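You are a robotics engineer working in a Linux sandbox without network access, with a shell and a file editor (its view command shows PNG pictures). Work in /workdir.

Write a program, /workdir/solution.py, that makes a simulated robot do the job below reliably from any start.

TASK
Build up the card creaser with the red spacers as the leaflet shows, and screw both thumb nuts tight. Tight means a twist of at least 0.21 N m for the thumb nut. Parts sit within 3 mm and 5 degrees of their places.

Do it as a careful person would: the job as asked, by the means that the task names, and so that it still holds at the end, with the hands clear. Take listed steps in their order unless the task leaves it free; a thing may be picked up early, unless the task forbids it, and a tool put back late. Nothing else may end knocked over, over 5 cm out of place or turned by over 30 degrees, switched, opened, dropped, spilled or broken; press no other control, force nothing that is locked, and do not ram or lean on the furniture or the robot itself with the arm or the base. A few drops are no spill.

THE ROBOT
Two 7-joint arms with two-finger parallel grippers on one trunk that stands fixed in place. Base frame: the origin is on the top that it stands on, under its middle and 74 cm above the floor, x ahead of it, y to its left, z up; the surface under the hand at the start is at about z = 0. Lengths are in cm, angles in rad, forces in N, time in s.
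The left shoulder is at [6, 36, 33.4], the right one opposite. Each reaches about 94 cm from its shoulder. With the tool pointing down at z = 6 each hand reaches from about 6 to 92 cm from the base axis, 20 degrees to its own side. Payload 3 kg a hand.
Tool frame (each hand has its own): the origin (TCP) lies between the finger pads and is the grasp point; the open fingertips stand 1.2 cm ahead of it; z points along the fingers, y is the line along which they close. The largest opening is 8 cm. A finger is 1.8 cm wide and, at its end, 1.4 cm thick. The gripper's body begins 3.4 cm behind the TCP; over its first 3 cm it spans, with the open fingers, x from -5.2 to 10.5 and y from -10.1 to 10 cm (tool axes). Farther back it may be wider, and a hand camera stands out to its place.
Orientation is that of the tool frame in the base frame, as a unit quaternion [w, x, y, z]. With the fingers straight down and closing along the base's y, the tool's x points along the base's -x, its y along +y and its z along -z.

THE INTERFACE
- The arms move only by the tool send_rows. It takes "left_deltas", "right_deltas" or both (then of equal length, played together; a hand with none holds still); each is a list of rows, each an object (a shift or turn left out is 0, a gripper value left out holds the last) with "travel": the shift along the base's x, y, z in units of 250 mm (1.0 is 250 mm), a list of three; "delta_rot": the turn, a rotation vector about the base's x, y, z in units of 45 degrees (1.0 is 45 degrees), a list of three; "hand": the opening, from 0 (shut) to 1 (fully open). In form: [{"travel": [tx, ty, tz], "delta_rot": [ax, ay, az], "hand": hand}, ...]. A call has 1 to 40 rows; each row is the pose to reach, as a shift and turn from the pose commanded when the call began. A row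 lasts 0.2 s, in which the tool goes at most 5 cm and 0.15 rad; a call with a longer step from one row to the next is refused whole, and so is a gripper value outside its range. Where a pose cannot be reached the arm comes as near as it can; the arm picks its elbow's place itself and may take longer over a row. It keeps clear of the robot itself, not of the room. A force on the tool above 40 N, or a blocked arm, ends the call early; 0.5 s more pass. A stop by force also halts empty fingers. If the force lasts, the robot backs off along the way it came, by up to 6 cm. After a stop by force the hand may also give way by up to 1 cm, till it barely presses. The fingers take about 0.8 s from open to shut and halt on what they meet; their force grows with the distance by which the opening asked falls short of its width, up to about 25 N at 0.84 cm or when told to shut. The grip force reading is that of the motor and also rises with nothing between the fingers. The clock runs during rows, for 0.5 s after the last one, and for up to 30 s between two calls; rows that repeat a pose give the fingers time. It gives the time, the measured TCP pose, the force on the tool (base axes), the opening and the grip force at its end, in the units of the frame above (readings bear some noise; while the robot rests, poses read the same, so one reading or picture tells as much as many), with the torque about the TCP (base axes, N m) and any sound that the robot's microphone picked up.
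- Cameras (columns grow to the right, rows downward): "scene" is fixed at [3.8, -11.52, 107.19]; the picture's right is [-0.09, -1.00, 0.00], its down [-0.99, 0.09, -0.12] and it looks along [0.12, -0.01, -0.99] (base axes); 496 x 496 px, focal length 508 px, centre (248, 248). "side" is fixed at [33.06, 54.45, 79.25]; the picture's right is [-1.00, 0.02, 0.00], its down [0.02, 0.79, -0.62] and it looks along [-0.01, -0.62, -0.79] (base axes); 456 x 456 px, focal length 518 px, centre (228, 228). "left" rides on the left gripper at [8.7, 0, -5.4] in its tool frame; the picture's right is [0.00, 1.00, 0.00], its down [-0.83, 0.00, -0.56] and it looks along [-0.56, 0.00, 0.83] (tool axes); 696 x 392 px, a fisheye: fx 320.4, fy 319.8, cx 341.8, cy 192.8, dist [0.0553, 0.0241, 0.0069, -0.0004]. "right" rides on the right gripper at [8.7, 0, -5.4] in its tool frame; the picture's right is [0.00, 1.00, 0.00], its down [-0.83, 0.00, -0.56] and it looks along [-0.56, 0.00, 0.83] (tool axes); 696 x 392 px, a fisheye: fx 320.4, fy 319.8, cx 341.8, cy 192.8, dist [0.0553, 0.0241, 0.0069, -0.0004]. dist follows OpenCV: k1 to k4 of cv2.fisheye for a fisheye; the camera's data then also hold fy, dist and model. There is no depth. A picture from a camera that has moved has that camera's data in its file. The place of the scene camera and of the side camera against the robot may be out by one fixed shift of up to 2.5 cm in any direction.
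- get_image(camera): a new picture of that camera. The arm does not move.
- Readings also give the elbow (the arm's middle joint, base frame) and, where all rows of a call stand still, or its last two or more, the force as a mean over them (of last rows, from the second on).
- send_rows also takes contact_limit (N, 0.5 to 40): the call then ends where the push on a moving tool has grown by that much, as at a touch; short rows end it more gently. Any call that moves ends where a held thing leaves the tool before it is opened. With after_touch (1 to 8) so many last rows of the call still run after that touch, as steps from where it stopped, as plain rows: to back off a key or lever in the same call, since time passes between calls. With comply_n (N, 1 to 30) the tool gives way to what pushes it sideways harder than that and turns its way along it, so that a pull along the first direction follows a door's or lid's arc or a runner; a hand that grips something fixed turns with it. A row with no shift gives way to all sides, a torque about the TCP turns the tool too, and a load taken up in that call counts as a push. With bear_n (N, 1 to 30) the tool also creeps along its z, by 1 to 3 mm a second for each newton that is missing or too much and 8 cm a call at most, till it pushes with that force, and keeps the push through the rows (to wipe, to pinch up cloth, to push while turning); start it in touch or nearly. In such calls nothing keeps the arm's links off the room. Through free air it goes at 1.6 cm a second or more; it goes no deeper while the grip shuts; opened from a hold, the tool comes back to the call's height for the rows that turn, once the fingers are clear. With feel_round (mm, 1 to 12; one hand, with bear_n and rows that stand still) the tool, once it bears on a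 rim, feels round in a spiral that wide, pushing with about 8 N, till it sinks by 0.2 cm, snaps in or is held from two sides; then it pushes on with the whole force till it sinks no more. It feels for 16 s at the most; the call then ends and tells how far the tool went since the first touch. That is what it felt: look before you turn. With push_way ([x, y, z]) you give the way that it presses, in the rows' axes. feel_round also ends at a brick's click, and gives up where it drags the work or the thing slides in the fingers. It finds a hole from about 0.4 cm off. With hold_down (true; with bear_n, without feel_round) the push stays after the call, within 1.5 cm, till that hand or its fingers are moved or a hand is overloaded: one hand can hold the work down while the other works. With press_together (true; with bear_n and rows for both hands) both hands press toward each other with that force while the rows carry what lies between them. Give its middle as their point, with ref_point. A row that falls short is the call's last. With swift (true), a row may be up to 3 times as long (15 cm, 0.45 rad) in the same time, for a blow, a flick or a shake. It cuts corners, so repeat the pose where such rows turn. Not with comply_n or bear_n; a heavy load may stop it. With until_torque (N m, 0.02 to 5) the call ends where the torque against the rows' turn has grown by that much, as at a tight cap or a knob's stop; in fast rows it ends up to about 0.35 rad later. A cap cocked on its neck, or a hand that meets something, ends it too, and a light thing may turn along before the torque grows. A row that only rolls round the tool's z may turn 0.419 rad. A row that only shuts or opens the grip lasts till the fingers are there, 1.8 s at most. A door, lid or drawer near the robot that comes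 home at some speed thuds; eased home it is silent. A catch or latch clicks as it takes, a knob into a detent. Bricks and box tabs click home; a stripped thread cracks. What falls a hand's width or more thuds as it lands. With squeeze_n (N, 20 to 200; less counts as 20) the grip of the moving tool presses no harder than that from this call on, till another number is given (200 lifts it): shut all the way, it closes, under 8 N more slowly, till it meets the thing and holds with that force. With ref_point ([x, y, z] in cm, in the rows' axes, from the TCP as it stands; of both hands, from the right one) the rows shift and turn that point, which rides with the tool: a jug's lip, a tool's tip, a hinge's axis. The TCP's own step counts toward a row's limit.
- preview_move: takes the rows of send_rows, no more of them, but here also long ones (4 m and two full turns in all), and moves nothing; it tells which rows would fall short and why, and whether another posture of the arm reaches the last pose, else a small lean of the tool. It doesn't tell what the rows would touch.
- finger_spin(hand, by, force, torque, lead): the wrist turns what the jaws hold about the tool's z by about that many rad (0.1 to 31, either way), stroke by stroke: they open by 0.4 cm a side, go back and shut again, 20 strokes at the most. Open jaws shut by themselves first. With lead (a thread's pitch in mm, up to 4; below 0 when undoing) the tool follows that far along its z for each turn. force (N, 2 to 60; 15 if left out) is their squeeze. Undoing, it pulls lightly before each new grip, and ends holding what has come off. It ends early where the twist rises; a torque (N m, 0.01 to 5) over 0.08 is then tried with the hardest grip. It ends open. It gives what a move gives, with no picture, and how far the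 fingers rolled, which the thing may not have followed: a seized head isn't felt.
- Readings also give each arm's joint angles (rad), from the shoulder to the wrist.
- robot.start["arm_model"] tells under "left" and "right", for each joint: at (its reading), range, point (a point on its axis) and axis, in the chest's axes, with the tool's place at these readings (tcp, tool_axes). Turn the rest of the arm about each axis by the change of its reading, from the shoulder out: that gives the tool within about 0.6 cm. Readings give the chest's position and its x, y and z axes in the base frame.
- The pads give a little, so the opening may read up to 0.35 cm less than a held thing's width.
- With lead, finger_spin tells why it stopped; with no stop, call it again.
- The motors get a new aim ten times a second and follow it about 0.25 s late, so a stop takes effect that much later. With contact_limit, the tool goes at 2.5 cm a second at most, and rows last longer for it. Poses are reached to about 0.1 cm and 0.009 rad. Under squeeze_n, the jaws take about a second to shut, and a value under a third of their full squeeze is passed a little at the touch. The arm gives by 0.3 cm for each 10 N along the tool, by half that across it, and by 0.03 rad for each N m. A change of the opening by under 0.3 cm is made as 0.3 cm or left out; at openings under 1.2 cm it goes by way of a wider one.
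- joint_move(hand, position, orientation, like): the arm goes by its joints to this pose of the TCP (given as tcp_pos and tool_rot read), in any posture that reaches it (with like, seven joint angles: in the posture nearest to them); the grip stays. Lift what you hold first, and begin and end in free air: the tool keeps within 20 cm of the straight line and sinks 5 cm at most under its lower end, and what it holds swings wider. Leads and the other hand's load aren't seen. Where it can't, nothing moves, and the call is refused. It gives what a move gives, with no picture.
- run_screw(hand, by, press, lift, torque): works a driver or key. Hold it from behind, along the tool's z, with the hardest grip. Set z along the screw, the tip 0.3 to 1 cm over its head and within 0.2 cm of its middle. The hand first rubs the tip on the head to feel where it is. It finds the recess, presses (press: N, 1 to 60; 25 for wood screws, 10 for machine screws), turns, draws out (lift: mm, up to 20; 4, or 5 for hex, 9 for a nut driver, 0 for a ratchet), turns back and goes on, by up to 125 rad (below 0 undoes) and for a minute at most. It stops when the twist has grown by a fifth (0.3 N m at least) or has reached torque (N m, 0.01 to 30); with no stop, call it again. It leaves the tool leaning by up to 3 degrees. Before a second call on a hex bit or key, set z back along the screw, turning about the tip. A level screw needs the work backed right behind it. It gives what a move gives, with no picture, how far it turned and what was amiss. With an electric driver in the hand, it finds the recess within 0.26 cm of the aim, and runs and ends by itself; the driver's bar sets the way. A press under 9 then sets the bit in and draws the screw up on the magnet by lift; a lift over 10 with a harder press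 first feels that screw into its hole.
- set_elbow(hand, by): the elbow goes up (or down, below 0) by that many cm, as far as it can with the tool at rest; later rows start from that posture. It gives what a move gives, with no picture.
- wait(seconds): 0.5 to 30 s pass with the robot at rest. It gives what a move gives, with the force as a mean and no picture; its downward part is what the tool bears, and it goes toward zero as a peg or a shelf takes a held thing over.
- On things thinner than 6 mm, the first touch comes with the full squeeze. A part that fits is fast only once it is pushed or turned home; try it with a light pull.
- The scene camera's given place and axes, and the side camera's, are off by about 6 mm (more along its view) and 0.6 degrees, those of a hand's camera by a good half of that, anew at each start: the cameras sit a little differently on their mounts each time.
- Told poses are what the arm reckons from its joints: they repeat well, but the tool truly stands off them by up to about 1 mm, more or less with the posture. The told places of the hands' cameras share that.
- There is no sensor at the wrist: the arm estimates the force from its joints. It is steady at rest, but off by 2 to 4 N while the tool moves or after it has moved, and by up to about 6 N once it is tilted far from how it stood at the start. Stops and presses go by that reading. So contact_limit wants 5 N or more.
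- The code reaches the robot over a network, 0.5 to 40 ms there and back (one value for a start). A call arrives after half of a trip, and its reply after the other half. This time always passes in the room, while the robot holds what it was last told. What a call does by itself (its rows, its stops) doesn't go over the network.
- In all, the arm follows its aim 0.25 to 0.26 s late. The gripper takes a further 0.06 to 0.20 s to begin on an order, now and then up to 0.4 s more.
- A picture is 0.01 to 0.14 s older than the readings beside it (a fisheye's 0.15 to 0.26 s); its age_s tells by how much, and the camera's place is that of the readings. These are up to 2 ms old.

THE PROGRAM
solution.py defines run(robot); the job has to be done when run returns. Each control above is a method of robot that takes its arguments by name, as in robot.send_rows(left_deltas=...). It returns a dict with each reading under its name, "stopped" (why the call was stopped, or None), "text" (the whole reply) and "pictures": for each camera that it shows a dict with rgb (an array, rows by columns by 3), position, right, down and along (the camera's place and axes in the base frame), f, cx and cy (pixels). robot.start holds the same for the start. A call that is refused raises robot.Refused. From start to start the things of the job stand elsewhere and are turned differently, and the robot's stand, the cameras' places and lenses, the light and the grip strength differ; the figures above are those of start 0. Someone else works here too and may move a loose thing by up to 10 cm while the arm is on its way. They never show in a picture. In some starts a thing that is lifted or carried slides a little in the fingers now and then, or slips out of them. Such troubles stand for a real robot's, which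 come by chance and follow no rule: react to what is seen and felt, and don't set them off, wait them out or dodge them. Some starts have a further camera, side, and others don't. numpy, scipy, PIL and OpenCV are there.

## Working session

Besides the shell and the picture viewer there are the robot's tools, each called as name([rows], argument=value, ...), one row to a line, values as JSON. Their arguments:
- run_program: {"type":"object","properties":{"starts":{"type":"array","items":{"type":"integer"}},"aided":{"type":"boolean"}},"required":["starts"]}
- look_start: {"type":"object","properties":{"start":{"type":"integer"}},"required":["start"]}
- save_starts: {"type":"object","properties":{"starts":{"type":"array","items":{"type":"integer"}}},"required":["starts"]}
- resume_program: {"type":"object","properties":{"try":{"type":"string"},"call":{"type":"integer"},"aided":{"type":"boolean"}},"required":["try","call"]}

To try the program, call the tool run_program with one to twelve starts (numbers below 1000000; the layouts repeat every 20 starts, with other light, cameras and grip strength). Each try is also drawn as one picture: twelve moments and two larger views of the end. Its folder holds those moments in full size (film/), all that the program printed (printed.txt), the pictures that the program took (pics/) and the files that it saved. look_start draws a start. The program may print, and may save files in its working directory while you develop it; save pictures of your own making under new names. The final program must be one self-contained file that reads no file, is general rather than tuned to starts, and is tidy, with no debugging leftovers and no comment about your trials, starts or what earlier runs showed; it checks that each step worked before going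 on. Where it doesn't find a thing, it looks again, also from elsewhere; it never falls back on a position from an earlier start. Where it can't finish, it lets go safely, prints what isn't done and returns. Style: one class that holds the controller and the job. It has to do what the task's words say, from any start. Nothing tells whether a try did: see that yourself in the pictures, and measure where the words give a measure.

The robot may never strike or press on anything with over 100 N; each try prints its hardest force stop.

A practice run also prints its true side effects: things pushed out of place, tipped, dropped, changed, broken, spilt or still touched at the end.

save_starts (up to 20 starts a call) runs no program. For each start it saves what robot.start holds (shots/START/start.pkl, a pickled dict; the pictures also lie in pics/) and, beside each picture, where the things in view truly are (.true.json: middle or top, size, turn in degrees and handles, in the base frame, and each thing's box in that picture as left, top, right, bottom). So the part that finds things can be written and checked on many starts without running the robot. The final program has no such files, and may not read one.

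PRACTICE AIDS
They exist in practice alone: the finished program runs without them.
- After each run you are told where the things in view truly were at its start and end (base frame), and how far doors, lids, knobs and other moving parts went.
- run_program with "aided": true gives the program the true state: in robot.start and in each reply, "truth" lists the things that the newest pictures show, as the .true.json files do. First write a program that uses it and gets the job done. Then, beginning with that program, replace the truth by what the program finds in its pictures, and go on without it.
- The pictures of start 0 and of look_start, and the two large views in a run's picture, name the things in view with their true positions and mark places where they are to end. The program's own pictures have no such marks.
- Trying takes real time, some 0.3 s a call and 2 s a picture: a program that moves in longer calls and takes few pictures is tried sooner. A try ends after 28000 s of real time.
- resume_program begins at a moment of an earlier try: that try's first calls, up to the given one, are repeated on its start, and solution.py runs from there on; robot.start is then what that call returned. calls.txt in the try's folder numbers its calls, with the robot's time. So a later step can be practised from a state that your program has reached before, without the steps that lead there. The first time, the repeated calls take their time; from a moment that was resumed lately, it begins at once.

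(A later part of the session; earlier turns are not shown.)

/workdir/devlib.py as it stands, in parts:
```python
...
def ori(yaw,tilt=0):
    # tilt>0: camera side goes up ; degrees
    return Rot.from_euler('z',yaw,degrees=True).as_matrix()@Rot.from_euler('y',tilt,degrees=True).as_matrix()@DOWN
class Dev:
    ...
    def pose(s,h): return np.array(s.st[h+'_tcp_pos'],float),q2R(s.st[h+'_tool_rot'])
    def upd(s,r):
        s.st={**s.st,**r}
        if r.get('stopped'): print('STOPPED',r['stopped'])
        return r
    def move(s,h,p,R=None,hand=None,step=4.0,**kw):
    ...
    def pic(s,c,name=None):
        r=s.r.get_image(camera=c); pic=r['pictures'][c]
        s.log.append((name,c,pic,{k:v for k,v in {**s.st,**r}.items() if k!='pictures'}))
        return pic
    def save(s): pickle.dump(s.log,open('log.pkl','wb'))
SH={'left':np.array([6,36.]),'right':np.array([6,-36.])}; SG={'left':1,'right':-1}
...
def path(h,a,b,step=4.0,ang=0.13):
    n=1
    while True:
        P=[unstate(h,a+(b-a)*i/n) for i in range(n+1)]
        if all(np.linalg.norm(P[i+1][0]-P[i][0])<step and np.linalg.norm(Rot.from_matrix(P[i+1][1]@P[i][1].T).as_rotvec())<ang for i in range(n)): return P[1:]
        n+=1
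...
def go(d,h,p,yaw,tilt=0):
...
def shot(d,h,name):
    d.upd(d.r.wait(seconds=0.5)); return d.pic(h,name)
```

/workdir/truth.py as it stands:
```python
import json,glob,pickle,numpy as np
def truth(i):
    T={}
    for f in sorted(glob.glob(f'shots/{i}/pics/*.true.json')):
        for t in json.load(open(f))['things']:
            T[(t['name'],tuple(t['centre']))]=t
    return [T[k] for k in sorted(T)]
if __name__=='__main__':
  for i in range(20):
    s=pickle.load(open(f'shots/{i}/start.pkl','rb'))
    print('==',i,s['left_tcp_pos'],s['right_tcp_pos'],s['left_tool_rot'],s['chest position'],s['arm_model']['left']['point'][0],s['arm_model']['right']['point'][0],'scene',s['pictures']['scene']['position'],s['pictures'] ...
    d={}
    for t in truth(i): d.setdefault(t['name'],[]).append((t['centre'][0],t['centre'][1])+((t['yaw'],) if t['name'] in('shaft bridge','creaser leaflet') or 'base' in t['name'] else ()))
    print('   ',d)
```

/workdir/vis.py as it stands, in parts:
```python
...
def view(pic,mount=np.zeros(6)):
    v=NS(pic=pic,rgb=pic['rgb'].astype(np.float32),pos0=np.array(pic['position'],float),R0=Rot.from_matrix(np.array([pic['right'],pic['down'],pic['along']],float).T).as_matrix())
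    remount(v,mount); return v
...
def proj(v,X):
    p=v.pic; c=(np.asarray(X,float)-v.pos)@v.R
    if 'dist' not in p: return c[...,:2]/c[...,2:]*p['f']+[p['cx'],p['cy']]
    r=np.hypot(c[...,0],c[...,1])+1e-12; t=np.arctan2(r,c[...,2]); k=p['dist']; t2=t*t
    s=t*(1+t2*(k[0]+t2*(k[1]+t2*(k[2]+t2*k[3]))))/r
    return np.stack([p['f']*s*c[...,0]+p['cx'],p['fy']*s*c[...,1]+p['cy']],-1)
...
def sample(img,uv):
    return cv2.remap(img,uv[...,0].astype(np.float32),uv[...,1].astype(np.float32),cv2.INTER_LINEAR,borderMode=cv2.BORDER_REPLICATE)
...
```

View /workdir/v/a.png

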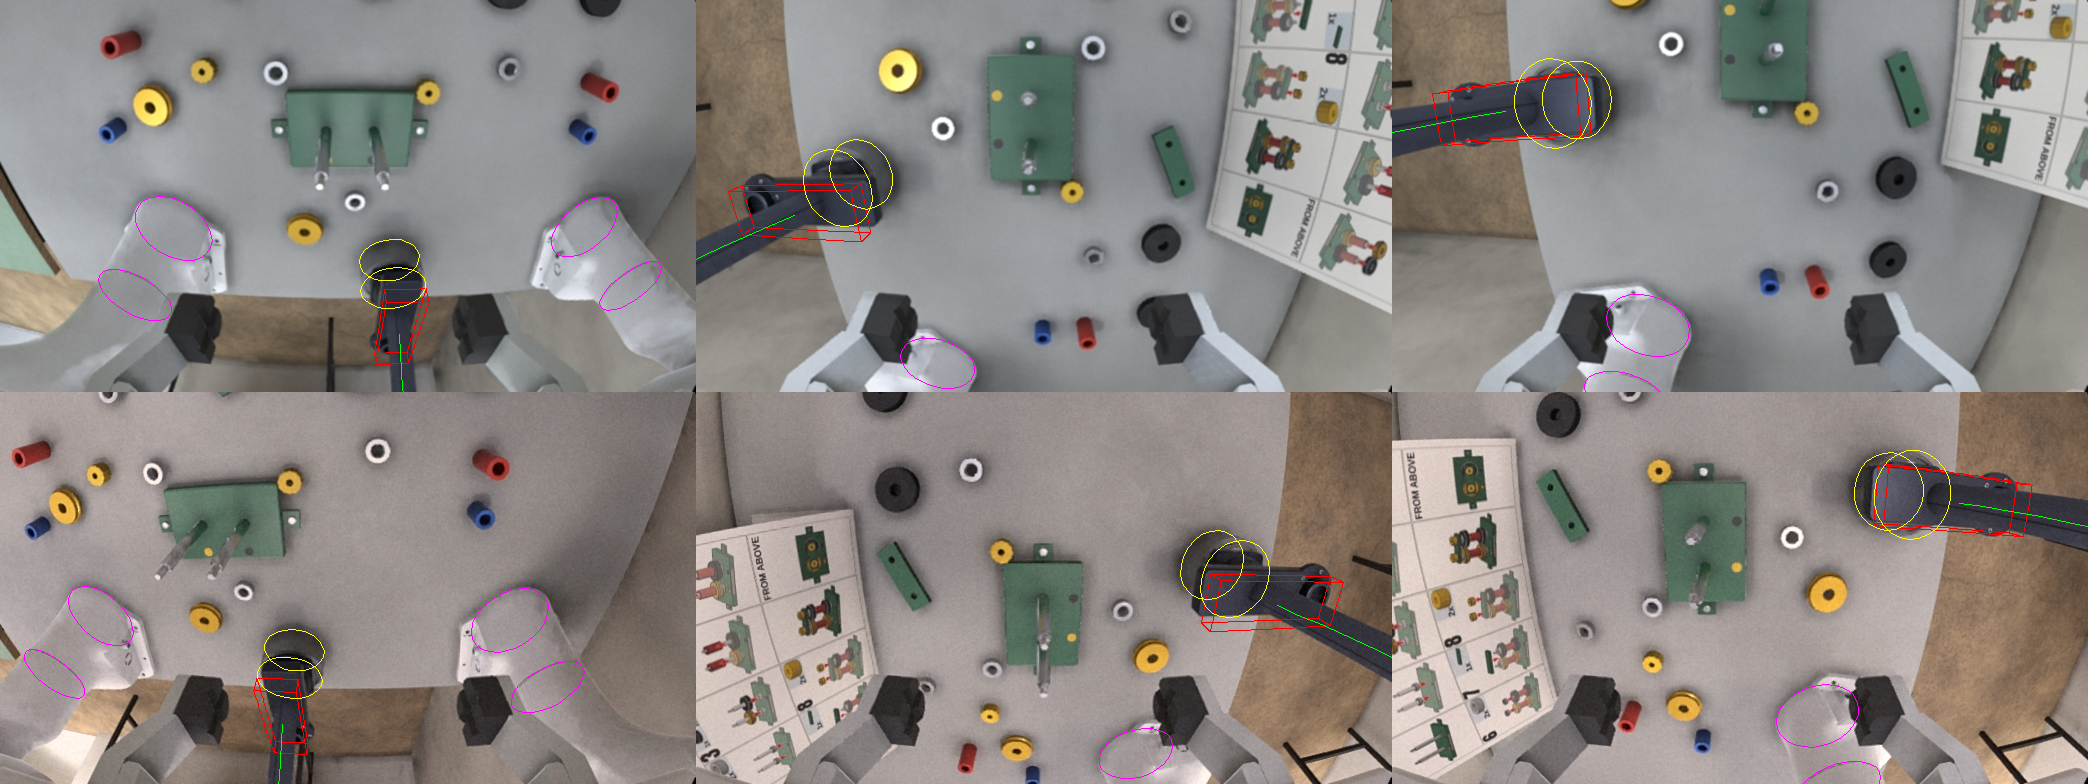

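View /workdir/v/b.png

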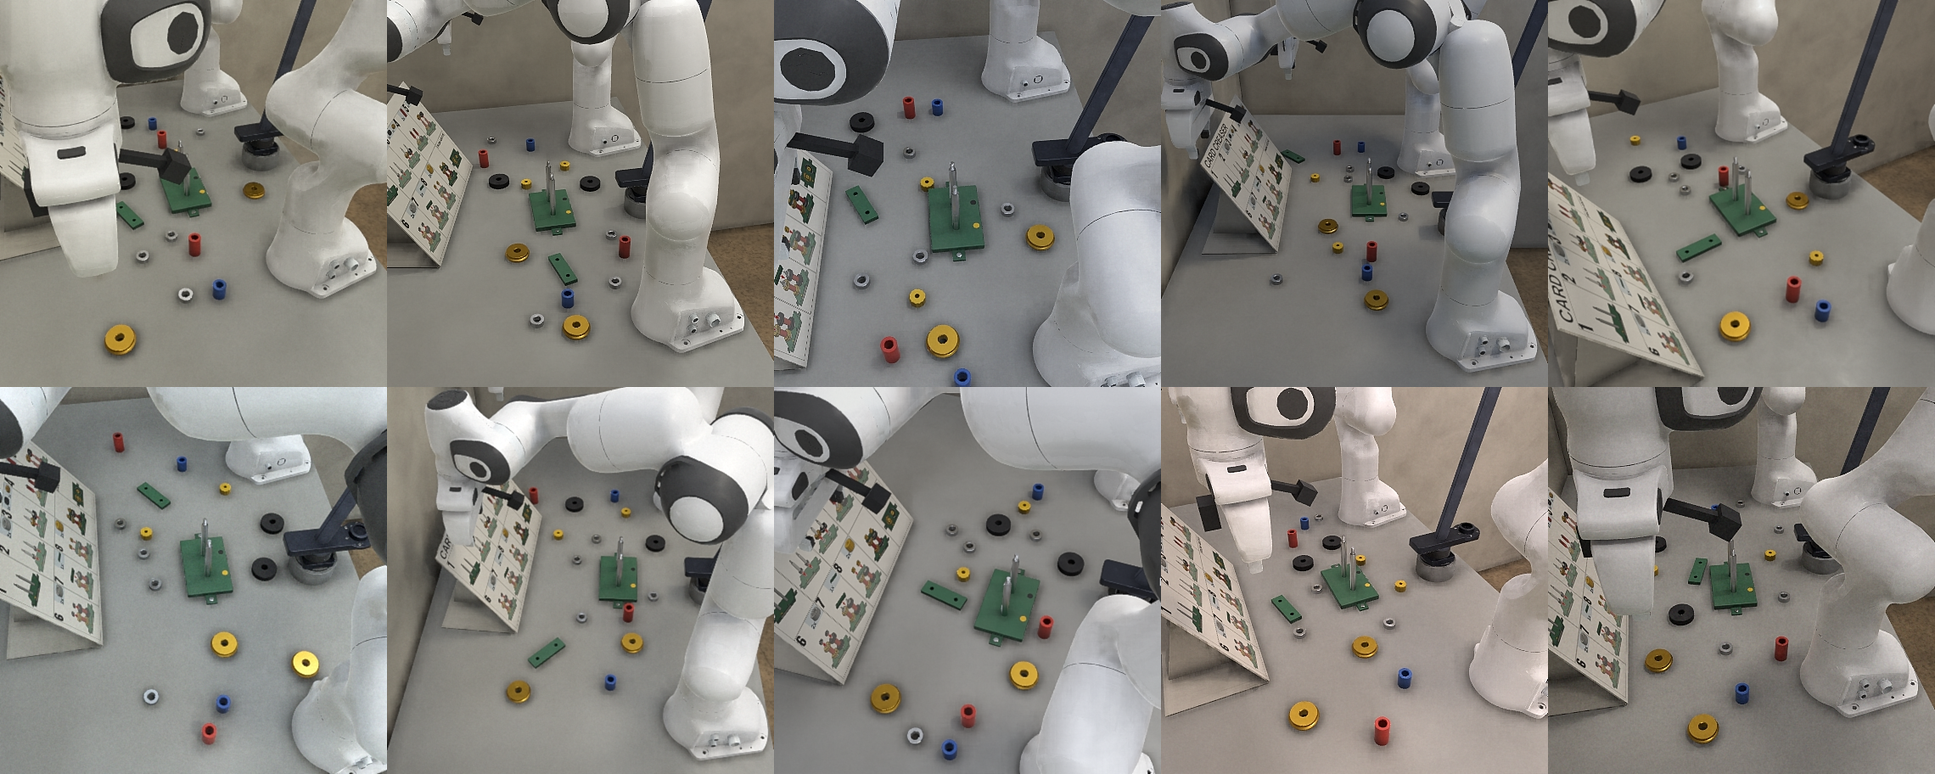

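```bash
cd /workdir; cat > basepos.py <<'E'
from vis import *
import json
B={}
for i in range(20):
    s=pickle.load(open(f'shots/{i}/start.pkl','rb')); v=view(s['pictures']['scene'])
    g=np.stack(np.meshgrid(np.arange(5,45,.2),np.arange(-30,30,.2),indexing='ij'),-1); X=np.dstack([g,np.full(g.shape[:2],1.2)])
    c=sample(v.rgb,proj(v,X)); m=((c[...,1]-np.maximum(c[...,0],c[...,2]))>8).astype(np.float32)
    f=cv2.boxFilter(m,-1,(75,49)); k=np.unravel_index(f.argmax(),f.shape); B[i]=g[k].round(1).tolist(); print(i,B[i],f.max().round(2),end=' | ')
json.dump(B,open('bases.json','w'))
E
python3 basepos.py
cat > kin.py <<'E'
import numpy as np
from scipy.spatial.transform import Rotation as Rot
from devlib import ori,SH,SG
CH=np.array([0,0,33.4])
def fk(m,q):
    "q (N,7) -> points (N,7,3), axes (N,7,3), tcp (N,3), R (N,3,3)"
    N=len(q); R=np.tile(np.eye(3),(N,1,1)); t=np.tile(CH,(N,1)); P=[];A=[]
    for j in range(7):
        a=np.array(m['axis'][j]); a=a/np.linalg.norm(a); p=np.array(m['point'][j])
        P.append(R@p+t); A.append(R@a)
        R=R@Rot.from_rotvec(np.outer(q[:,j]-m['at'][j],a)).as_matrix(); t=P[-1]-R@p
    return np.stack(P,1),np.stack(A,1),R@np.array(m['tcp'])+t,R@np.array(m['tool_axes']).T
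def ik(m,q,p,R,n=25,up=0.3):
    lo,hi=np.array(m['range']).T
    for _ in range(n):
        P,A,t,Rt=fk(m,q)
        e=np.hstack([(p-t)/30,Rot.from_matrix(R@Rt.transpose(0,2,1)).as_rotvec()])
        J=np.concatenate([np.cross(A,t[:,None]-P)/30,A],2).transpose(0,2,1)
        Ji=J.transpose(0,2,1)@np.linalg.inv(J@J.transpose(0,2,1)+1e-4*np.eye(6))
        g=np.zeros_like(q); g[:,2]=-up*q[:,2]
        dq=(Ji@(e[...,None]-J@g[...,None]))[...,0]+g
        q=np.clip(q+dq/np.maximum(1,np.abs(dq).max(1,keepdims=True)/.4),lo,hi)
    return q,np.linalg.norm(e,axis=1)*30
def spheres(m,q):
    P,A,t,R=fk(m,q); S,U,E,W,F=P[:,1],P[:,2],P[:,3],P[:,4],P[:,6]
    x,y,z=R[...,0],R[...,1],R[...,2]
    un=lambda v:v/np.linalg.norm(v,axis=-1,keepdims=True)
    fa=A[:,4]*np.sign(np.sum(A[:,4]*(W-E),-1,keepdims=True)); J7=t-20.7*z
    L=[(S+k*A[:,1],6) for k in(-7,0,7)]+[(S+(U-S)*k,6) for k in(.25,.5,.75)]+[(E+k*A[:,3],6) for k in(-5.5,0,5.5)]
    L+=[(W-k*fa,6) for k in(32,26,20)]+[(W-k*fa+o*A[:,5],r) for k,o,r in((14,6,4.5),(7,8.5,4.5),(0,8,5.5))]
    n0=len(L)
    L+=[(W,5.3),(J7,5),(J7-4.5*z,4.5),(t-14.5*z,4.8),(t-12.5*z+4.5*(y-x)*1,3)]
    L+=[(t-k*z+o*y,2.7) for k in(5.8,8.5) for o in(-7.8,-4,0,4,7.8)]+[(t+8.7*x-5.4*z,2.4),(t+5*x-7.5*z,1.5),(t-3.8*x-6*z,2.2)]+[(t+o*y-k*z,1.4) for o in(-3,3) for k in (0,2.2)]
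    return np.stack([c for c,_ in L],1),np.array([r for _,r in L]),n0
def trunk():
    L=[((0,0,z),4.5) for z in(1,4)]+[((x,0,8.5),3) for x in(-7,-3,1,5)]+[((-.37*k,0,10+k),2.7) for k in range(0,70,4)]
    for s in(1,-1):
        L+=[((6,36*s,z),r) for z,r in((1,7.5),(7,6.8),(14,6),(20,6),(26,6))]+[((x,36*s+o,1.5),6) for x in(-3,2) for o in(-3.5,3.5)]+[((-2,36*s,6),6.5)]
    return np.array([c for c,_ in L],float),np.array([r for _,r in L])
TR=trunk()
def gap(C,r,D,s): return (np.linalg.norm(C[:,:,None]-D[...,None,:,:],axis=-1)-r[:,None]-s).min((1,2))
def selfgap(m,q,other):
    C,r,n0=spheres(m,q)
    return np.minimum.reduce([gap(C[:,6:],r[6:],*TR),gap(C,r,*other),gap(C[:,n0:],r[n0:],C[:,:6],r[:6])])
def seed(h,p,yaw):
    d=p[:,:2]-SH[h]; az=np.arctan2(d[:,1],d[:,0]); q=np.tile([0,0.2,0,2.3,0,1.0,0],(len(p),1))
    q[:,0]=-SG[h]*az; q[:,6]=(SG[h]*(np.radians(yaw)-az)+5*np.pi/4)%(2*np.pi)-5*np.pi/4; return q
BOX=np.array([[-2.2,2.2,-10.2,10.2,-10.5,-3.4],[-5.2,-2,-1.9,1.9,-8,-4.1],[6.6,10.7,-1.9,1.9,-7.6,-3.3],[2,8,-.8,.8,-10,-5.5]])
def handgap(p,R,o,X,rad):
    "p (N,3), obstacle points X (M,3) with radii"
    B=np.vstack([BOX]+[[-.95,.95,*sorted((s*o/2,s*(o/2+w))),z0,z1] for s in(1,-1) for w,z0,z1 in((1.4,-.7,1.2),(2.0,-2,-.7),(2.6,-3.4,-2))])
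    L=(X-p[:,None])@R
    d=np.maximum(np.maximum(B[:,0::2]-L[:,:,None],L[:,:,None]-B[:,1::2]),0)
    d=np.linalg.norm(d,axis=-1)-rad[:,None]
    return d[:,:,:4].min((1,2)),d[:,:,4:].min((1,2))
def column(c,r,h,n=12):
    a=np.arange(n)*2*np.pi/n
    return np.array([[c[0]+r*np.cos(t),c[1]+r*np.sin(t),z] for t in a for z in np.linspace(h,0.3,max(1,int(h/1.5)+1))])
E
cat > plantest.py <<'E'
from kin import *
from truth import truth
import pickle,json,sys
s=pickle.load(open('shots/0/start.pkl','rb')); M=s['arm_model']; B=json.load(open('bases.json'))
park={}
for h in SH:
    p=np.array([[42,SG[h]*42,50.]]); q,e=ik(M[h],seed(h,p,0),p,ori(0)[None]); C,r,_=spheres(M[h],q); park[h]=(C[0],r); print(q.round(2),e)
cand=[(y,t) for t in(0,-20,20,35,45) for y in range(-180,180,10)]
Y=np.array([c[0] for c in cand]);T=np.array([c[1] for c in cand]); R=np.array([ori(*c) for c in cand])
for i in range(20):
    th=[t for t in truth(i) if 'leaflet' not in t['name']]; b=B[str(i)]; out=[]
    for t in th:
        if 'short' in t['name'] : continue
        X=[column((b[0],b[1]+k*2.85),2.8,11) for k in(1,-1)]+[column((b[0],b[1]+k*2.85),.6,13.2,4) for k in(1,-1)]
        X.append(np.array([[b[0]+u,b[1]+w,1.3] for u in np.linspace(-5,5,11) for w in np.linspace(-7.5,7.5,16) if abs(u)==5 or abs(w)==7.5]+[[b[0]+u,b[1]+w,.7] for u in(-1.2,0,1.2) for w in(-9.8,-8.7,8.7,9.8)]))
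        for o in th:
            if o is t: continue
            if 'bridge' in o['name']:
                a=np.radians(o['yaw']); X.append(np.array([[o['centre'][0]+u*np.cos(a)-w*np.sin(a),o['centre'][1]+u*np.sin(a)+w*np.cos(a),1] for u in np.linspace(-4.7,4.7,10) for w in(-1.5,0,1.5)]))
            else: X.append(column(o['centre'],o['size'][0]/2,o['size'][2]))
        X+=[column((25,y),1.3,3.2) for y in(29,39,-35,-45) if 0]
        X.append(np.array([[47+.55*z,y,z] for z in np.arange(0,27,2.) for y in np.arange(-35,35,2.)]))
        X=np.vstack(X); c=np.array(t['centre']); X=X[np.linalg.norm(X[:,:2]-c[:2],axis=1)<25]
        br='bridge' in t['name']; o=(3 if br else t['size'][0])+1.0
        Rk=R
        if br: Y2=np.where(Y>=0,t['yaw'],t['yaw']+180); Rk=np.array([ori(y,tt) for y,tt in zip(Y2,T)])
        else: Y2=Y
        p=np.tile(c,(len(R),1)); p[:,2]=np.where(T==0,1.35,1.65)+(2 if 'spacer' in t['name'] else 0)
        best=[]
        for h in SH:
            oth=park['left' if h=='right' else 'right']; q=seed(h,p,Y2); sc=np.full(len(R),9.); sg=np.full(len(R),9.); ok=np.ones(len(R),bool)
            lo,hi=np.array(M[h]['range']).T
            for k in(0,4,9,15):
                pk=p-k*Rk[...,2]; q,e=ik(M[h],q,pk,Rk,25 if k==0 else 8); ok&=(e<.2)&(np.minimum(q-lo,hi-q).min(1)>.03)
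                sg=np.minimum(sg,selfgap(M[h],q,oth)); bd,fg=handgap(pk,Rk,o,X,np.zeros(len(X)))
                C,r,_=spheres(M[h],q); ar=gap(C[:,6:20],r[6:20],X,np.zeros(len(X)))
                sc=np.minimum.reduce([sc,bd-.3,fg,ar-.5])
            tot=np.where(ok,np.minimum(sc,sg-1.5),-9)
            for tt in(0,1):
                k=np.argmax(np.where((T!=0)==tt,tot,-10)); best.append((round(float(tot[k]),1),h[0],int(Y2[k]),int(T[k]),round(float(sc[k]),1),round(float(sg[k]),1)))
        v=max(b_ for b_ in best if b_[3]==0)
        if v[0]<.4: print(i,t['name'],c[:2],'vert',v,'tilt',max(b_ for b_ in best if b_[3]!=0),flush=True)
E
time python3 plantest.py
```

```text
0 [22.2, -4.4] 0.96 | 1 [25.6, 7.4] 0.94 | 2 [22.8, -2.0] 0.92 | 3 [24.8, 7.4] 0.85 | 4 [22.4, -13.4] 0.92 | 5 [22.8, -2.8] 0.95 | 6 [22.8, -3.8] 0.93 | 7 [23.2, -2.8] 0.95 | 8 [25.6, -13.8] 0.94 | 9 [21.6, -2.0] 0.94 | 10 [24.6, 8.4] 0.88 | 11 [22.8, -1.6] 0.92 | 12 [21.2, -2.2] 0.93 | 13 [23.8, 9.2] 0.92 | 14 [23.4, -12.0] 0.92 | 15 [23.0, -5.0] 0.97 | 16 [24.6, -2.0] 0.83 | 17 [24.0, -2.0] 0.95 | 18 [23.2, -13.6] 0.95 | 19 [22.4, 7.2] 0.93 | [[-0.17 -0.6   0.    2.21 -0.    1.53 -0.17]] [1.29510752e-09]
[[-0.17 -0.6  -0.    2.21 -0.    1.53 -0.17]] [5.29424161e-09]
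0 creasing wheel [17.5 22.4] vert (0.0, 'r', 10, 0, 4.0, 1.5) tilt (4.1, 'l', -10, 35, 4.1, 6.3)
0 long spacer [ 29.6 -45.7] vert (-9.0, 'r', -180, 0, 3.5, 8.1) tilt (7.2, 'r', -110, 35, 7.2, 8.8)
0 steel collar [  9.5 -24.1] vert (-6.5, 'l', 170, 0, 2.7, -5.0) tilt (0.6, 'l', -90, -20, 0.6, 2.1)
0 steel collar [15.7  0.8] vert (-0.3, 'r', -180, 0, -0.3, 1.8) tilt (-0.3, 'r', -140, -20, -0.3, 4.3)
1 creasing wheel [ 6.8 12.4] vert (-4.8, 'r', 170, 0, 4.2, -3.3) tilt (1.5, 'r', 20, 20, 6.4, 3.0)
1 long spacer [26.6 27.3] vert (-1.1, 'r', 70, 0, 2.6, 0.4) tilt (4.2, 'l', -50, 20, 4.2, 8.4)
1 shaft bridge [38.6 12.1] vert (-0.2, 'r', 113, 0, -0.2, 9.0) tilt (-0.2, 'r', 113, -20, -0.2, 9.0)
1 steel collar [ 11.8 -18. ] vert (-0.2, 'l', 140, 0, 3.3, 1.3) tilt (4.3, 'l', 20, 20, 4.6, 5.8)
1 steel collar [31.4 37.9] vert (-0.3, 'r', 100, 0, 0.8, 1.2) tilt (3.1, 'l', 20, 20, 3.1, 9.0)
1 thumb nut [47.  26.4] vert (-0.3, 'r', -180, 0, -0.3, 9.0) tilt (0.2, 'r', -160, 45, 0.2, 7.9)
2 creasing wheel [24.6 36.1] vert (-5.1, 'r', 120, 0, 3.4, -3.6) tilt (1.8, 'l', 70, 35, 1.8, 3.3)
2 long spacer [ 9.6 16.6] vert (0.2, 'r', -30, 0, 2.9, 1.7) tilt (2.7, 'r', 130, -20, 2.8, 4.2)
2 steel collar [10.9  9.8] vert (-3.0, 'r', 130, 0, 0.5, -1.5) tilt (0.8, 'r', -10, 35, 0.8, 2.5)
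2 steel collar [14.  25.5] vert (-4.4, 'r', 10, 0, 2.1, -2.9) tilt (1.3, 'r', 110, -20, 1.7, 2.8)
2 steel collar [ 36.2 -41.8] vert (-9.0, 'r', -180, 0, 1.8, 9.0) tilt (6.6, 'r', -90, 45, 6.6, 9.0)
2 thumb nut [ 16.7 -22.4] vert (-0.6, 'l', 110, 0, 3.1, 0.9) tilt (2.9, 'l', -180, -20, 3.3, 4.4)
3 creasing wheel [ 7.7 13.4] vert (-3.5, 'r', 170, 0, 3.3, -2.0) tilt (2.2, 'r', 20, 20, 2.3, 3.7)
3 creasing wheel [27.6 32.1] vert (-2.2, 'r', 100, 0, -0.3, -0.7) tilt (2.1, 'r', -120, 20, 2.1, 4.2)
3 shaft bridge [42.1  1.6] vert (-0.3, 'r', 117, 0, -0.3, 9.0) tilt (-0.3, 'r', 117, -20, -0.3, 9.0)
3 steel collar [12.9  6.1] vert (-1.9, 'r', 90, 0, -0.3, -0.4) tilt (-0.3, 'r', -180, -20, -0.3, 3.6)
3 steel collar [30.7 15.4] vert (0.0, 'r', -100, 0, 0.0, 9.0) tilt (0.9, 'r', -130, -20, 0.9, 9.0)
3 thumb nut [28.6 -1.9] vert (0.0, 'r', -100, 0, 0.0, 9.0) tilt (0.1, 'r', 0, 35, 0.1, 9.0)
4 creasing wheel [23.2 27. ] vert (-2.3, 'r', 50, 0, 6.4, -0.8) tilt (5.8, 'l', 30, 45, 6.9, 7.3)
4 long spacer [ 33.4 -43.1] vert (-9.0, 'r', -180, 0, 4.4, 8.3) tilt (5.9, 'r', 10, 20, 5.9, 9.0)
4 rubber roller [  7.4 -19.3] vert (-2.4, 'l', -180, 0, 1.6, -0.9) tilt (2.3, 'l', 40, 20, 2.5, 3.8)
4 rubber roller [ 17.3 -28.8] vert (-2.1, 'l', 80, 0, 3.1, -0.6) tilt (0.4, 'r', -20, 45, 0.4, 2.3)
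4 shaft bridge [ 48.6 -40.2] vert (-0.3, 'r', 136, 0, -0.3, 9.0) tilt (0.8, 'r', -44, 20, 0.8, 9.0)
4 steel collar [46.4 20.1] vert (-0.3, 'r', -180, 0, -0.3, 9.0) tilt (0.6, 'r', 0, -20, 0.6, 9.0)
5 creasing wheel [11.3  5.5] vert (-0.7, 'l', -100, 0, -0.1, 0.8) tilt (0.1, 'r', -170, -20, 0.1, 1.9)
5 rubber roller [ 47.4 -32.4] vert (-0.3, 'r', -180, 0, -0.3, 9.0) tilt (0.5, 'l', -160, 45, 0.5, 5.5)
5 steel collar [30.5 -5.3] vert (-0.3, 'r', -180, 0, -0.3, 9.0) tilt (0.9, 'r', 170, -20, 0.9, 9.0)
5 thumb nut [ 15.  -19.7] vert (-0.0, 'l', 110, 0, 0.2, 1.5) tilt (1.8, 'l', -50, -20, 1.8, 3.4)
6 creasing wheel [10.5  1.2] vert (-2.5, 'r', 50, 0, 1.1, -1.0) tilt (-1.4, 'r', 70, 35, -0.3, 0.1)
6 long spacer [ 22.4 -14.1] vert (0.2, 'l', -50, 0, 0.2, 6.4) tilt (1.0, 'r', -50, 45, 1.0, 9.0)
6 thumb nut [ 35.9 -43.8] vert (-9.0, 'r', -180, 0, 4.5, 9.0) tilt (7.5, 'r', -90, 35, 7.8, 9.0)
7 creasing wheel [ 7.5 23. ] vert (-6.0, 'r', -20, 0, 8.9, -4.5) tilt (1.3, 'r', 130, -20, 3.4, 2.8)
7 long spacer [28.5 34.3] vert (-1.9, 'r', 110, 0, 5.9, -0.4) tilt (6.5, 'l', -30, 20, 6.5, 8.5)
7 rubber roller [10.6 -0.3] vert (-2.6, 'l', -40, 0, 1.0, -1.1) tilt (-0.9, 'l', -70, 45, -0.3, 0.6)
7 thumb nut [ 15.2 -25.4] vert (-3.3, 'l', 110, 0, 3.1, -1.8) tilt (2.1, 'l', -160, -20, 2.1, 3.6)
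8 shaft bridge [ 20.5 -33.4] vert (-0.2, 'l', -169, 0, 1.4, 1.3) tilt (0.7, 'r', 11, 45, 0.7, 4.0)
8 steel collar [ 32.1 -10.9] vert (-0.3, 'r', -150, 0, -0.3, 9.0) tilt (0.1, 'r', -180, -20, 0.1, 9.0)
8 thumb nut [44.9 17.6] vert (-0.2, 'r', -20, 0, -0.2, 9.0) tilt (0.6, 'r', -160, 35, 0.6, 9.0)
9 creasing wheel [45.8 32. ] vert (-0.3, 'r', -180, 0, -0.3, 5.7) tilt (1.3, 'r', -30, -20, 1.3, 5.3)
9 long spacer [ 49.6 -32.9] vert (-0.3, 'r', -180, 0, -0.3, 9.0) tilt (-0.1, 'r', -130, 45, -0.1, 9.0)
9 steel collar [14.3  2.6] vert (-0.3, 'r', -140, 0, -0.3, 1.3) tilt (-0.3, 'r', -140, -20, -0.3, 3.1)
10 creasing wheel [16.5 21.3] vert (-0.1, 'r', -30, 0, -0.1, 1.4) tilt (0.3, 'r', -50, 20, 0.3, 2.6)
10 long spacer [23.7 32.7] vert (-5.8, 'r', 90, 0, 4.0, -4.3) tilt (2.7, 'l', -70, 45, 2.7, 5.9)
10 steel collar [31.5 38.3] vert (-0.3, 'r', 100, 0, 0.4, 1.2) tilt (2.3, 'l', 10, 20, 2.3, 9.0)
11 creasing wheel [ 5.9 14.2] vert (-3.8, 'r', -180, 0, 2.6, -2.3) tilt (1.7, 'l', 10, 45, 1.7, 3.6)
11 shaft bridge [  9.8 -12.6] vert (-0.3, 'l', 134, 0, -0.3, 5.0) tilt (0.0, 'l', 314, 20, 0.0, 2.6)
11 steel collar [10.9  2.1] vert (-2.2, 'r', -20, 0, 1.6, -0.7) tilt (-1.3, 'r', -110, -20, -0.3, 0.2)
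11 steel collar [12.9 -4.9] vert (-0.2, 'r', 10, 0, -0.2, 1.3) tilt (-0.3, 'r', -160, -20, -0.3, 2.2)
11 steel collar [ 14.  -23.3] vert (-3.2, 'l', 130, 0, -0.2, -1.7) tilt (1.4, 'l', -150, -20, 1.4, 4.6)
12 creasing wheel [45.2 28.6] vert (-0.3, 'r', -20, 0, -0.3, 7.9) tilt (1.0, 'r', 0, -20, 1.0, 7.7)
12 shaft bridge [40.5 -0.6] vert (-0.3, 'r', 104, 0, -0.3, 9.0) tilt (-0.2, 'r', 104, 20, -0.2, 9.0)
12 steel collar [ 19.3 -38.4] vert (-1.9, 'l', 30, 0, 5.2, -0.4) tilt (1.8, 'l', -160, -20, 3.3, 3.3)
12 thumb nut [11.9  3.1] vert (-1.5, 'r', -20, 0, 1.0, 0.0) tilt (-0.3, 'r', -110, -20, -0.3, 1.4)
12 thumb nut [ 16.7 -11.1] vert (0.0, 'l', -170, 0, 0.0, 5.3) tilt (0.0, 'l', -180, 20, 0.0, 3.6)
13 creasing wheel [32.6 45. ] vert (-9.0, 'r', -180, 0, 3.8, 0.6) tilt (7.3, 'l', 40, 45, 7.3, 9.0)
13 long spacer [15.9 29.7] vert (-6.1, 'r', 10, 0, 5.8, -4.6) tilt (-0.0, 'r', 0, 45, 3.2, 1.5)
13 shaft bridge [31.4  0.4] vert (-0.3, 'r', 75, 0, -0.3, 9.0) tilt (0.0, 'r', 75, -20, 0.0, 9.0)
13 steel collar [12.  12.5] vert (-1.1, 'r', 160, 0, -0.3, 0.4) tilt (0.2, 'r', 20, 20, 0.2, 4.9)
13 steel collar [ 17.3 -30. ] vert (-2.0, 'l', -160, 0, 4.0, -0.5) tilt (1.0, 'l', -170, -20, 2.1, 2.5)
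13 steel collar [26.9 26.7] vert (-0.3, 'r', 70, 0, -0.3, 1.2) tilt (2.3, 'r', 0, 35, 2.3, 9.0)
13 thumb nut [12.7 -3.3] vert (-0.7, 'r', 20, 0, 3.6, 0.8) tilt (0.8, 'l', -70, 45, 2.7, 2.3)
14 shaft bridge [ 33.8 -45. ] vert (-9.0, 'r', 47, 0, 2.7, 9.0) tilt (2.7, 'r', 47, 20, 2.7, 9.0)
14 steel collar [ 12.2 -21.1] vert (-2.8, 'l', 150, 0, 1.5, -1.3) tilt (0.5, 'l', 40, 20, 0.6, 2.0)
14 thumb nut [11.7 -5.2] vert (-0.6, 'r', -80, 0, 0.8, 0.9) tilt (-0.3, 'r', -180, -20, -0.3, 2.1)
15 creasing wheel [20.1 39.2] vert (-8.4, 'r', 50, 0, 1.7, -6.9) tilt (1.7, 'l', 70, 45, 2.4, 3.2)
15 long spacer [15.5 21. ] vert (-0.9, 'r', 10, 0, 6.2, 0.6) tilt (5.2, 'l', -100, 35, 5.3, 6.7)
15 rubber roller [ 11.8 -18.5] vert (-0.7, 'l', 140, 0, 2.1, 0.8) tilt (2.4, 'l', 50, 20, 3.0, 3.9)
15 shaft bridge [13.6  2.7] vert (-0.9, 'r', 65, 0, -0.3, 0.6) tilt (-0.3, 'r', 245, -20, -0.3, 2.6)
16 long spacer [20.4 26.4] vert (-2.9, 'r', 40, 0, 4.9, -1.4) tilt (3.7, 'l', -60, 35, 3.7, 5.4)
16 rubber roller [12.6 -4.3] vert (-0.3, 'r', -170, 0, -0.3, 1.2) tilt (-0.2, 'r', 20, 20, -0.2, 1.4)
16 shaft bridge [  8.6 -12.3] vert (-1.9, 'l', 10, 0, 2.8, -0.4) tilt (-1.0, 'l', 10, 20, 2.2, 0.5)
16 steel collar [11.4 22.4] vert (-4.2, 'r', 0, 0, 2.8, -2.7) tilt (1.8, 'l', -90, 45, 3.3, 3.3)
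17 shaft bridge [ 8.1 10.3] vert (-5.1, 'r', 104, 0, 1.4, -3.6) tilt (-1.9, 'l', 104, -20, 1.6, -0.4)
17 thumb nut [  3.5 -10.7] vert (-1.2, 'l', 90, 0, 1.8, 0.3) tilt (0.9, 'l', -40, 35, 1.1, 2.4)
17 thumb nut [ 41.8 -12.2] vert (0.2, 'r', 40, 0, 0.2, 9.0) tilt (1.0, 'r', 140, 20, 1.0, 9.0)
18 creasing wheel [10.  12.8] vert (-2.3, 'r', 160, 0, 3.6, -0.8) tilt (2.7, 'r', -160, -20, 2.7, 4.5)
18 creasing wheel [44.8 20.8] vert (-0.0, 'r', 0, 0, -0.0, 9.0) tilt (1.2, 'r', 0, -20, 1.2, 9.0)
18 long spacer [ 14.5 -23.5] vert (-3.3, 'l', 110, 0, -0.3, -1.8) tilt (0.5, 'l', -180, -20, 0.5, 2.2)
18 shaft bridge [31.3 -5.4] vert (-0.3, 'r', 113, 0, -0.3, 9.0) tilt (0.0, 'r', 113, 45, 0.0, 5.3)
18 steel collar [  3.1 -19. ] vert (-1.4, 'l', -160, 0, 2.6, 0.1) tilt (1.1, 'l', 130, 20, 2.4, 2.6)
18 steel collar [12.6  4.1] vert (-0.4, 'l', -110, 0, 2.8, 1.1) tilt (0.9, 'r', -30, 35, 3.1, 2.4)
19 creasing wheel [13.9  8.7] vert (-1.1, 'r', 110, 0, -0.3, 0.4) tilt (-0.3, 'r', -130, -20, -0.3, 5.7)
19 creasing wheel [31.  36.2] vert (-0.2, 'r', 100, 0, 0.8, 1.3) tilt (4.1, 'r', 140, -20, 4.1, 6.2)
19 long spacer [20.4 39. ] vert (-8.3, 'r', 150, 0, 1.7, -6.8) tilt (0.9, 'r', -40, 45, 0.9, 3.9)
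19 steel collar [ 4.2 21.7] vert (-4.2, 'r', -70, 0, 8.5, -2.7) tilt (1.0, 'r', 130, -20, 1.6, 2.5)
19 thumb nut [13.7 -0.8] vert (-0.5, 'r', -150, 0, -0.3, 1.0) tilt (0.2, 'l', -70, 45, 0.2, 2.6)
real	3m38.670s
user	3m24.144s
sys	0m14.074s
```

```bash
cd /workdir; cat >> devlib.py <<'E'
def brief(d,h,tag,r=None):
    s=d.st; extra=[l for l in s['text'].split('\n') if not l.startswith(('left_','right_','chest','t:','left joints','right joints'))]
    print(tag,s['t'],s[h+'_tcp_pos'],'F',s[h+'_force'],'Tz',s[h+'_torque'][2],'o',s[h+'_opening'],s[h+'_grip_force'],extra)
def grip(d,h,o,**kw):
    return d.upd(d.r.send_rows(**{h+'_deltas':[{'hand':o/8}]},**kw))
def near(d,name,xy):
    return min([t for t in d.st['truth'] if name in t['name']],key=lambda t:np.hypot(t['centre'][0]-xy[0],t['centre'][1]-xy[1]))
E
cat > solution.py <<'E'
import sys,time; sys.path.insert(0,'/workdir')
from devlib import *
def run(robot):
    d=Dev(robot); h='left'
    go(d,'right',[40,-46,45],0); go(d,h,[40,0,36],0)
    B=np.array([23.48,-2.975]); L=B+[0,2.85]; Rr=B-[0,2.85]
    for name,xy,yaw,w,zg,S,zrel in [('collar',(33.4,-7.4),-180,2.8,1.35,L,11),('roller',(30.6,-14.4),-215,5.6,1.35,Rr,11),('wheel',(32.6,14.7),-150,5.6,1.35,L,11),('long',(38.2,26.4),0,2.6,4.2,L,11),('roller',(40.4,-9.9),-90,5.6,1.35,L,11),('collar',(25.2,13.5),-90,2.8,1.35,L,12),('bridge',(35.4,-23.8),-151,3,1.35,B,13),('nut',(13.7,-14.2),-180+45,2.8,1.5,L,14)]:
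        go(d,h,[*xy,22],yaw); grip(d,h,w+1.2); go(d,h,[*xy,10],yaw); shot(d,h,name+' over')
        go(d,h,[*xy,zg],yaw); shot(d,h,name+' at'); grip(d,h,0); brief(d,h,name+' grip'); shot(d,h,name+' held')
        go(d,h,[*xy,22],yaw); go(d,h,[*S,22],-90); go(d,h,[*S,13.6+zg],-90); shot(d,h,name+' hover'); brief(d,h,'hover'); print(near(d,name,S))
        d.move(h,[*S,zrel],ori(-90),step=0.4,contact_limit=8); brief(d,h,'down'); shot(d,h,name+' down');print(near(d,name,S))
        if name=='nut':
            for k in range(3):
                d.upd(robot.finger_spin(hand=h,by=31,lead=1.25,torque=0.3)); brief(d,h,'spin')
        grip(d,h,w+0.9); brief(d,h,'open'); p=d.pose(h)[0]; d.move(h,[p[0],p[1],18]); go(d,h,[*S,20],-90); brief(d,h,'up');shot(d,h,name+' after'); d.pic('side','side'); print(near(d,name,S))
    d.save()
E
```

```text
(no output)
```

run_program(starts=[0], aided=true)

```text
start 0: the program ran to its end; ended at 370 s after 206 calls; force stops 1, the hardest at 40 N; side effects: none; picture: runs/007_start0/film.png
truly, at the start (base frame, cm): steel collar middle [15.7, 0.8, 0.6], turned 99.0 degrees; creasing wheel middle [17.5, 22.4, 0.8], turned 59.0 degrees; long spacer middle [38.2, 26.4, 2.4], turned -80.0 degrees; creasing wheel middle [32.6, 14.7, 0.8], turned -110.0 degrees; steel collar middle [33.4, -7.4, 0.6], turned 88.0 degrees; steel collar middle [25.2, 13.5, 0.6], turned 100.0 degrees; rubber roller middle [40.4, -9.9, 0.8], turned -103.0 degrees; long spacer middle [29.6, -45.7, 2.4], turned 34.0 degrees; rubber roller middle [30.6, -14.4, 0.8], turned 89.0 degrees; steel collar middle [9.5, -24.1, 0.6], turned -140.0 degrees; shaft bridge middle [35.4, -23.8, 0.5], turned 29.0 degrees; thumb nut middle [13.7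, -14.2, 0.9], turned -8.0 degrees; thumb nut middle [33.0, -36.5, 0.9], turned -2.0 degrees; creaser leaflet middle [57.3, -10.5, 13.3], turned -90.0 degrees; short spacer middle [25.0, -35.0, 1.6], turned -90.0 degrees
truly, at the end (base frame, cm): steel collar middle [15.7, 0.8, 0.6], turned 99.0 degrees; creasing wheel middle [17.5, 22.4, 0.8], turned 59.0 degrees; long spacer middle [23.5, -0.2, 6.6], turned -169.0 degrees; creasing wheel middle [23.5, -0.1, 3.4], turned -47.0 degrees; steel collar middle [23.5, -0.2, 11.2], turned 102.0 degrees; rubber roller middle [23.5, -0.2, 9.8], turned -104.0 degrees; long spacer middle [29.6, -45.7, 2.4], turned 34.0 degrees; rubber roller middle [23.5, -5.8, 2.2], turned -148.0 degrees; steel collar middle [9.5, -24.1, 0.6], turned -140.0 degrees; shaft bridge middle [40.5, -19.0, 0.5], turned 31.0 degrees; thumb nut middle [23.5, -0.1, 13.8], turned -34.0 degrees; thumb nut middle [33.0, -36.5, 0.9], turned -2.0 degrees; short spacer middle [25.0, 29.0, 1.6], turned -90.0 degrees; creaser leaflet middle [57.3, -10.5, 13.3], turned -90.0 degrees; short spacer middle [25.0, -35.0, 1.6], turned -90.0 degrees
Tz 0.02 o 2.7 25.6 ['stops so far: 1, the hardest at 40 N']
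{'name': 'thumb nut', 'centre': [23.5, -0.2, 14.5], 'size': [2.8, 2.8, 1.8], 'yaw': 39.0, 'tilt': 0, 'foot_top_z': [13.6, 15.4]}
STOPPED stopped in row 2 (left hand): the force on the tool changed by as much as was asked; the commanded pose now lies on the row's line, as far along as the tool got
SHORT left [23.48  -0.125 14.   ] [23.5  -0.13 15.03] 0.00468780030622431 t: 211.7
left_tcp_pos: [23.5, -0.13, 15.03]
left_tool_rot: [0.001, 0.708, 0.707, -0.002]
left_force: [1.7, -1.2, -1.6]
left_torque: [-0.14, 0.05, -0.04]
left_opening: 2.7
left_grip_force: 24.8
left_joint angles: [-0.031, -0.199, 1.216, 2.71, 0.38, 0.531, -0.726]
left_elbow: [2.81, 28.2, 64.91]
right_tcp_pos: [40.01, -46.0, 44.98]
right_tool_rot: [0.0, 0.0, 1.0, 0.0]
right_force: [-3.9, -0.3, -1.3]
right_torque: [0.09, -0.4, -0.19]
right_opening: 8.0
right_grip_force: 0.0
right_joint angles: [-0.248, -0.651, -0.03, 2.379, -0.017, 1.414, -0.267]
right_elbow: [-6.29, -33.22, 63.51]
left joints al
down 211.7 [23.5, -0.13, 15.03] F [1.7, -1.2, -1.6] Tz -0.04 o 2.7 24.8 ['stops so far: 1, the hardest at 40 N', "stopped in row 2 (left hand): the force on the tool changed by as much as was asked; the commanded pose now lies on the row's line, as far along as the tool got"]
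{'name': 'thumb nut', 'centre': [23.5, -0.1, 14.5], 'size': [2.8, 2.8, 1.8], 'yaw': 41.0, 'tilt': 0, 'foot_top_z': [13.6, 15.4]}
spin 275.2 [23.49, -0.18, 14.68] F [1.3, -1.4, -2.2] Tz -0.12 o 4.18 0.0 ['stops so far: 1, the hardest at 40 N', 'fingers rolled: 18.5', 'strokes: 7']
STOPPED the twist at the wrist rose to the torque asked for
spin 350.1 [23.53, -0.11, 14.45] F [0.1, 0.2, -0.3] Tz -0.04 o 4.21 0.1 ['stops so far: 1, the hardest at 40 N', 'fingers rolled: 13.98', 'strokes: 8', 'stopped: the twist at the wrist rose to the torque asked for']
STOPPED the twist at the wrist rose to the torque asked for
spin 365.9 [23.53, -0.12, 14.45] F [-0.1, 0.7, -0.4] Tz -0.23 o 4.21 0.1 ['stops so far: 1, the hardest at 40 N', 'fingers rolled: 0.925', 'strokes: 2', 'stopped: the twist at the wrist rose to the torque asked for']
open 367.2 [23.53, -0.12, 14.45] F [-0.1, 0.5, -0.5] Tz -0.22 o 3.71 0.0 ['stops so far: 1, the hardest at 40 N']
up 369.4 [23.48, -0.12, 20.02] F [1.3, -0.4, -3.1] Tz -0.17 o 3.71 0.0 ['stops so far: 1, the hardest at 40 N']
{'name': 'thumb nut', 'centre': [23.5, -0.1, 13.8], 'size': [2.8, 2.8, 1.8], 'yaw': -34.0, 'tilt': 0, 'foot_top_z': [12.9, 14.7]}
```

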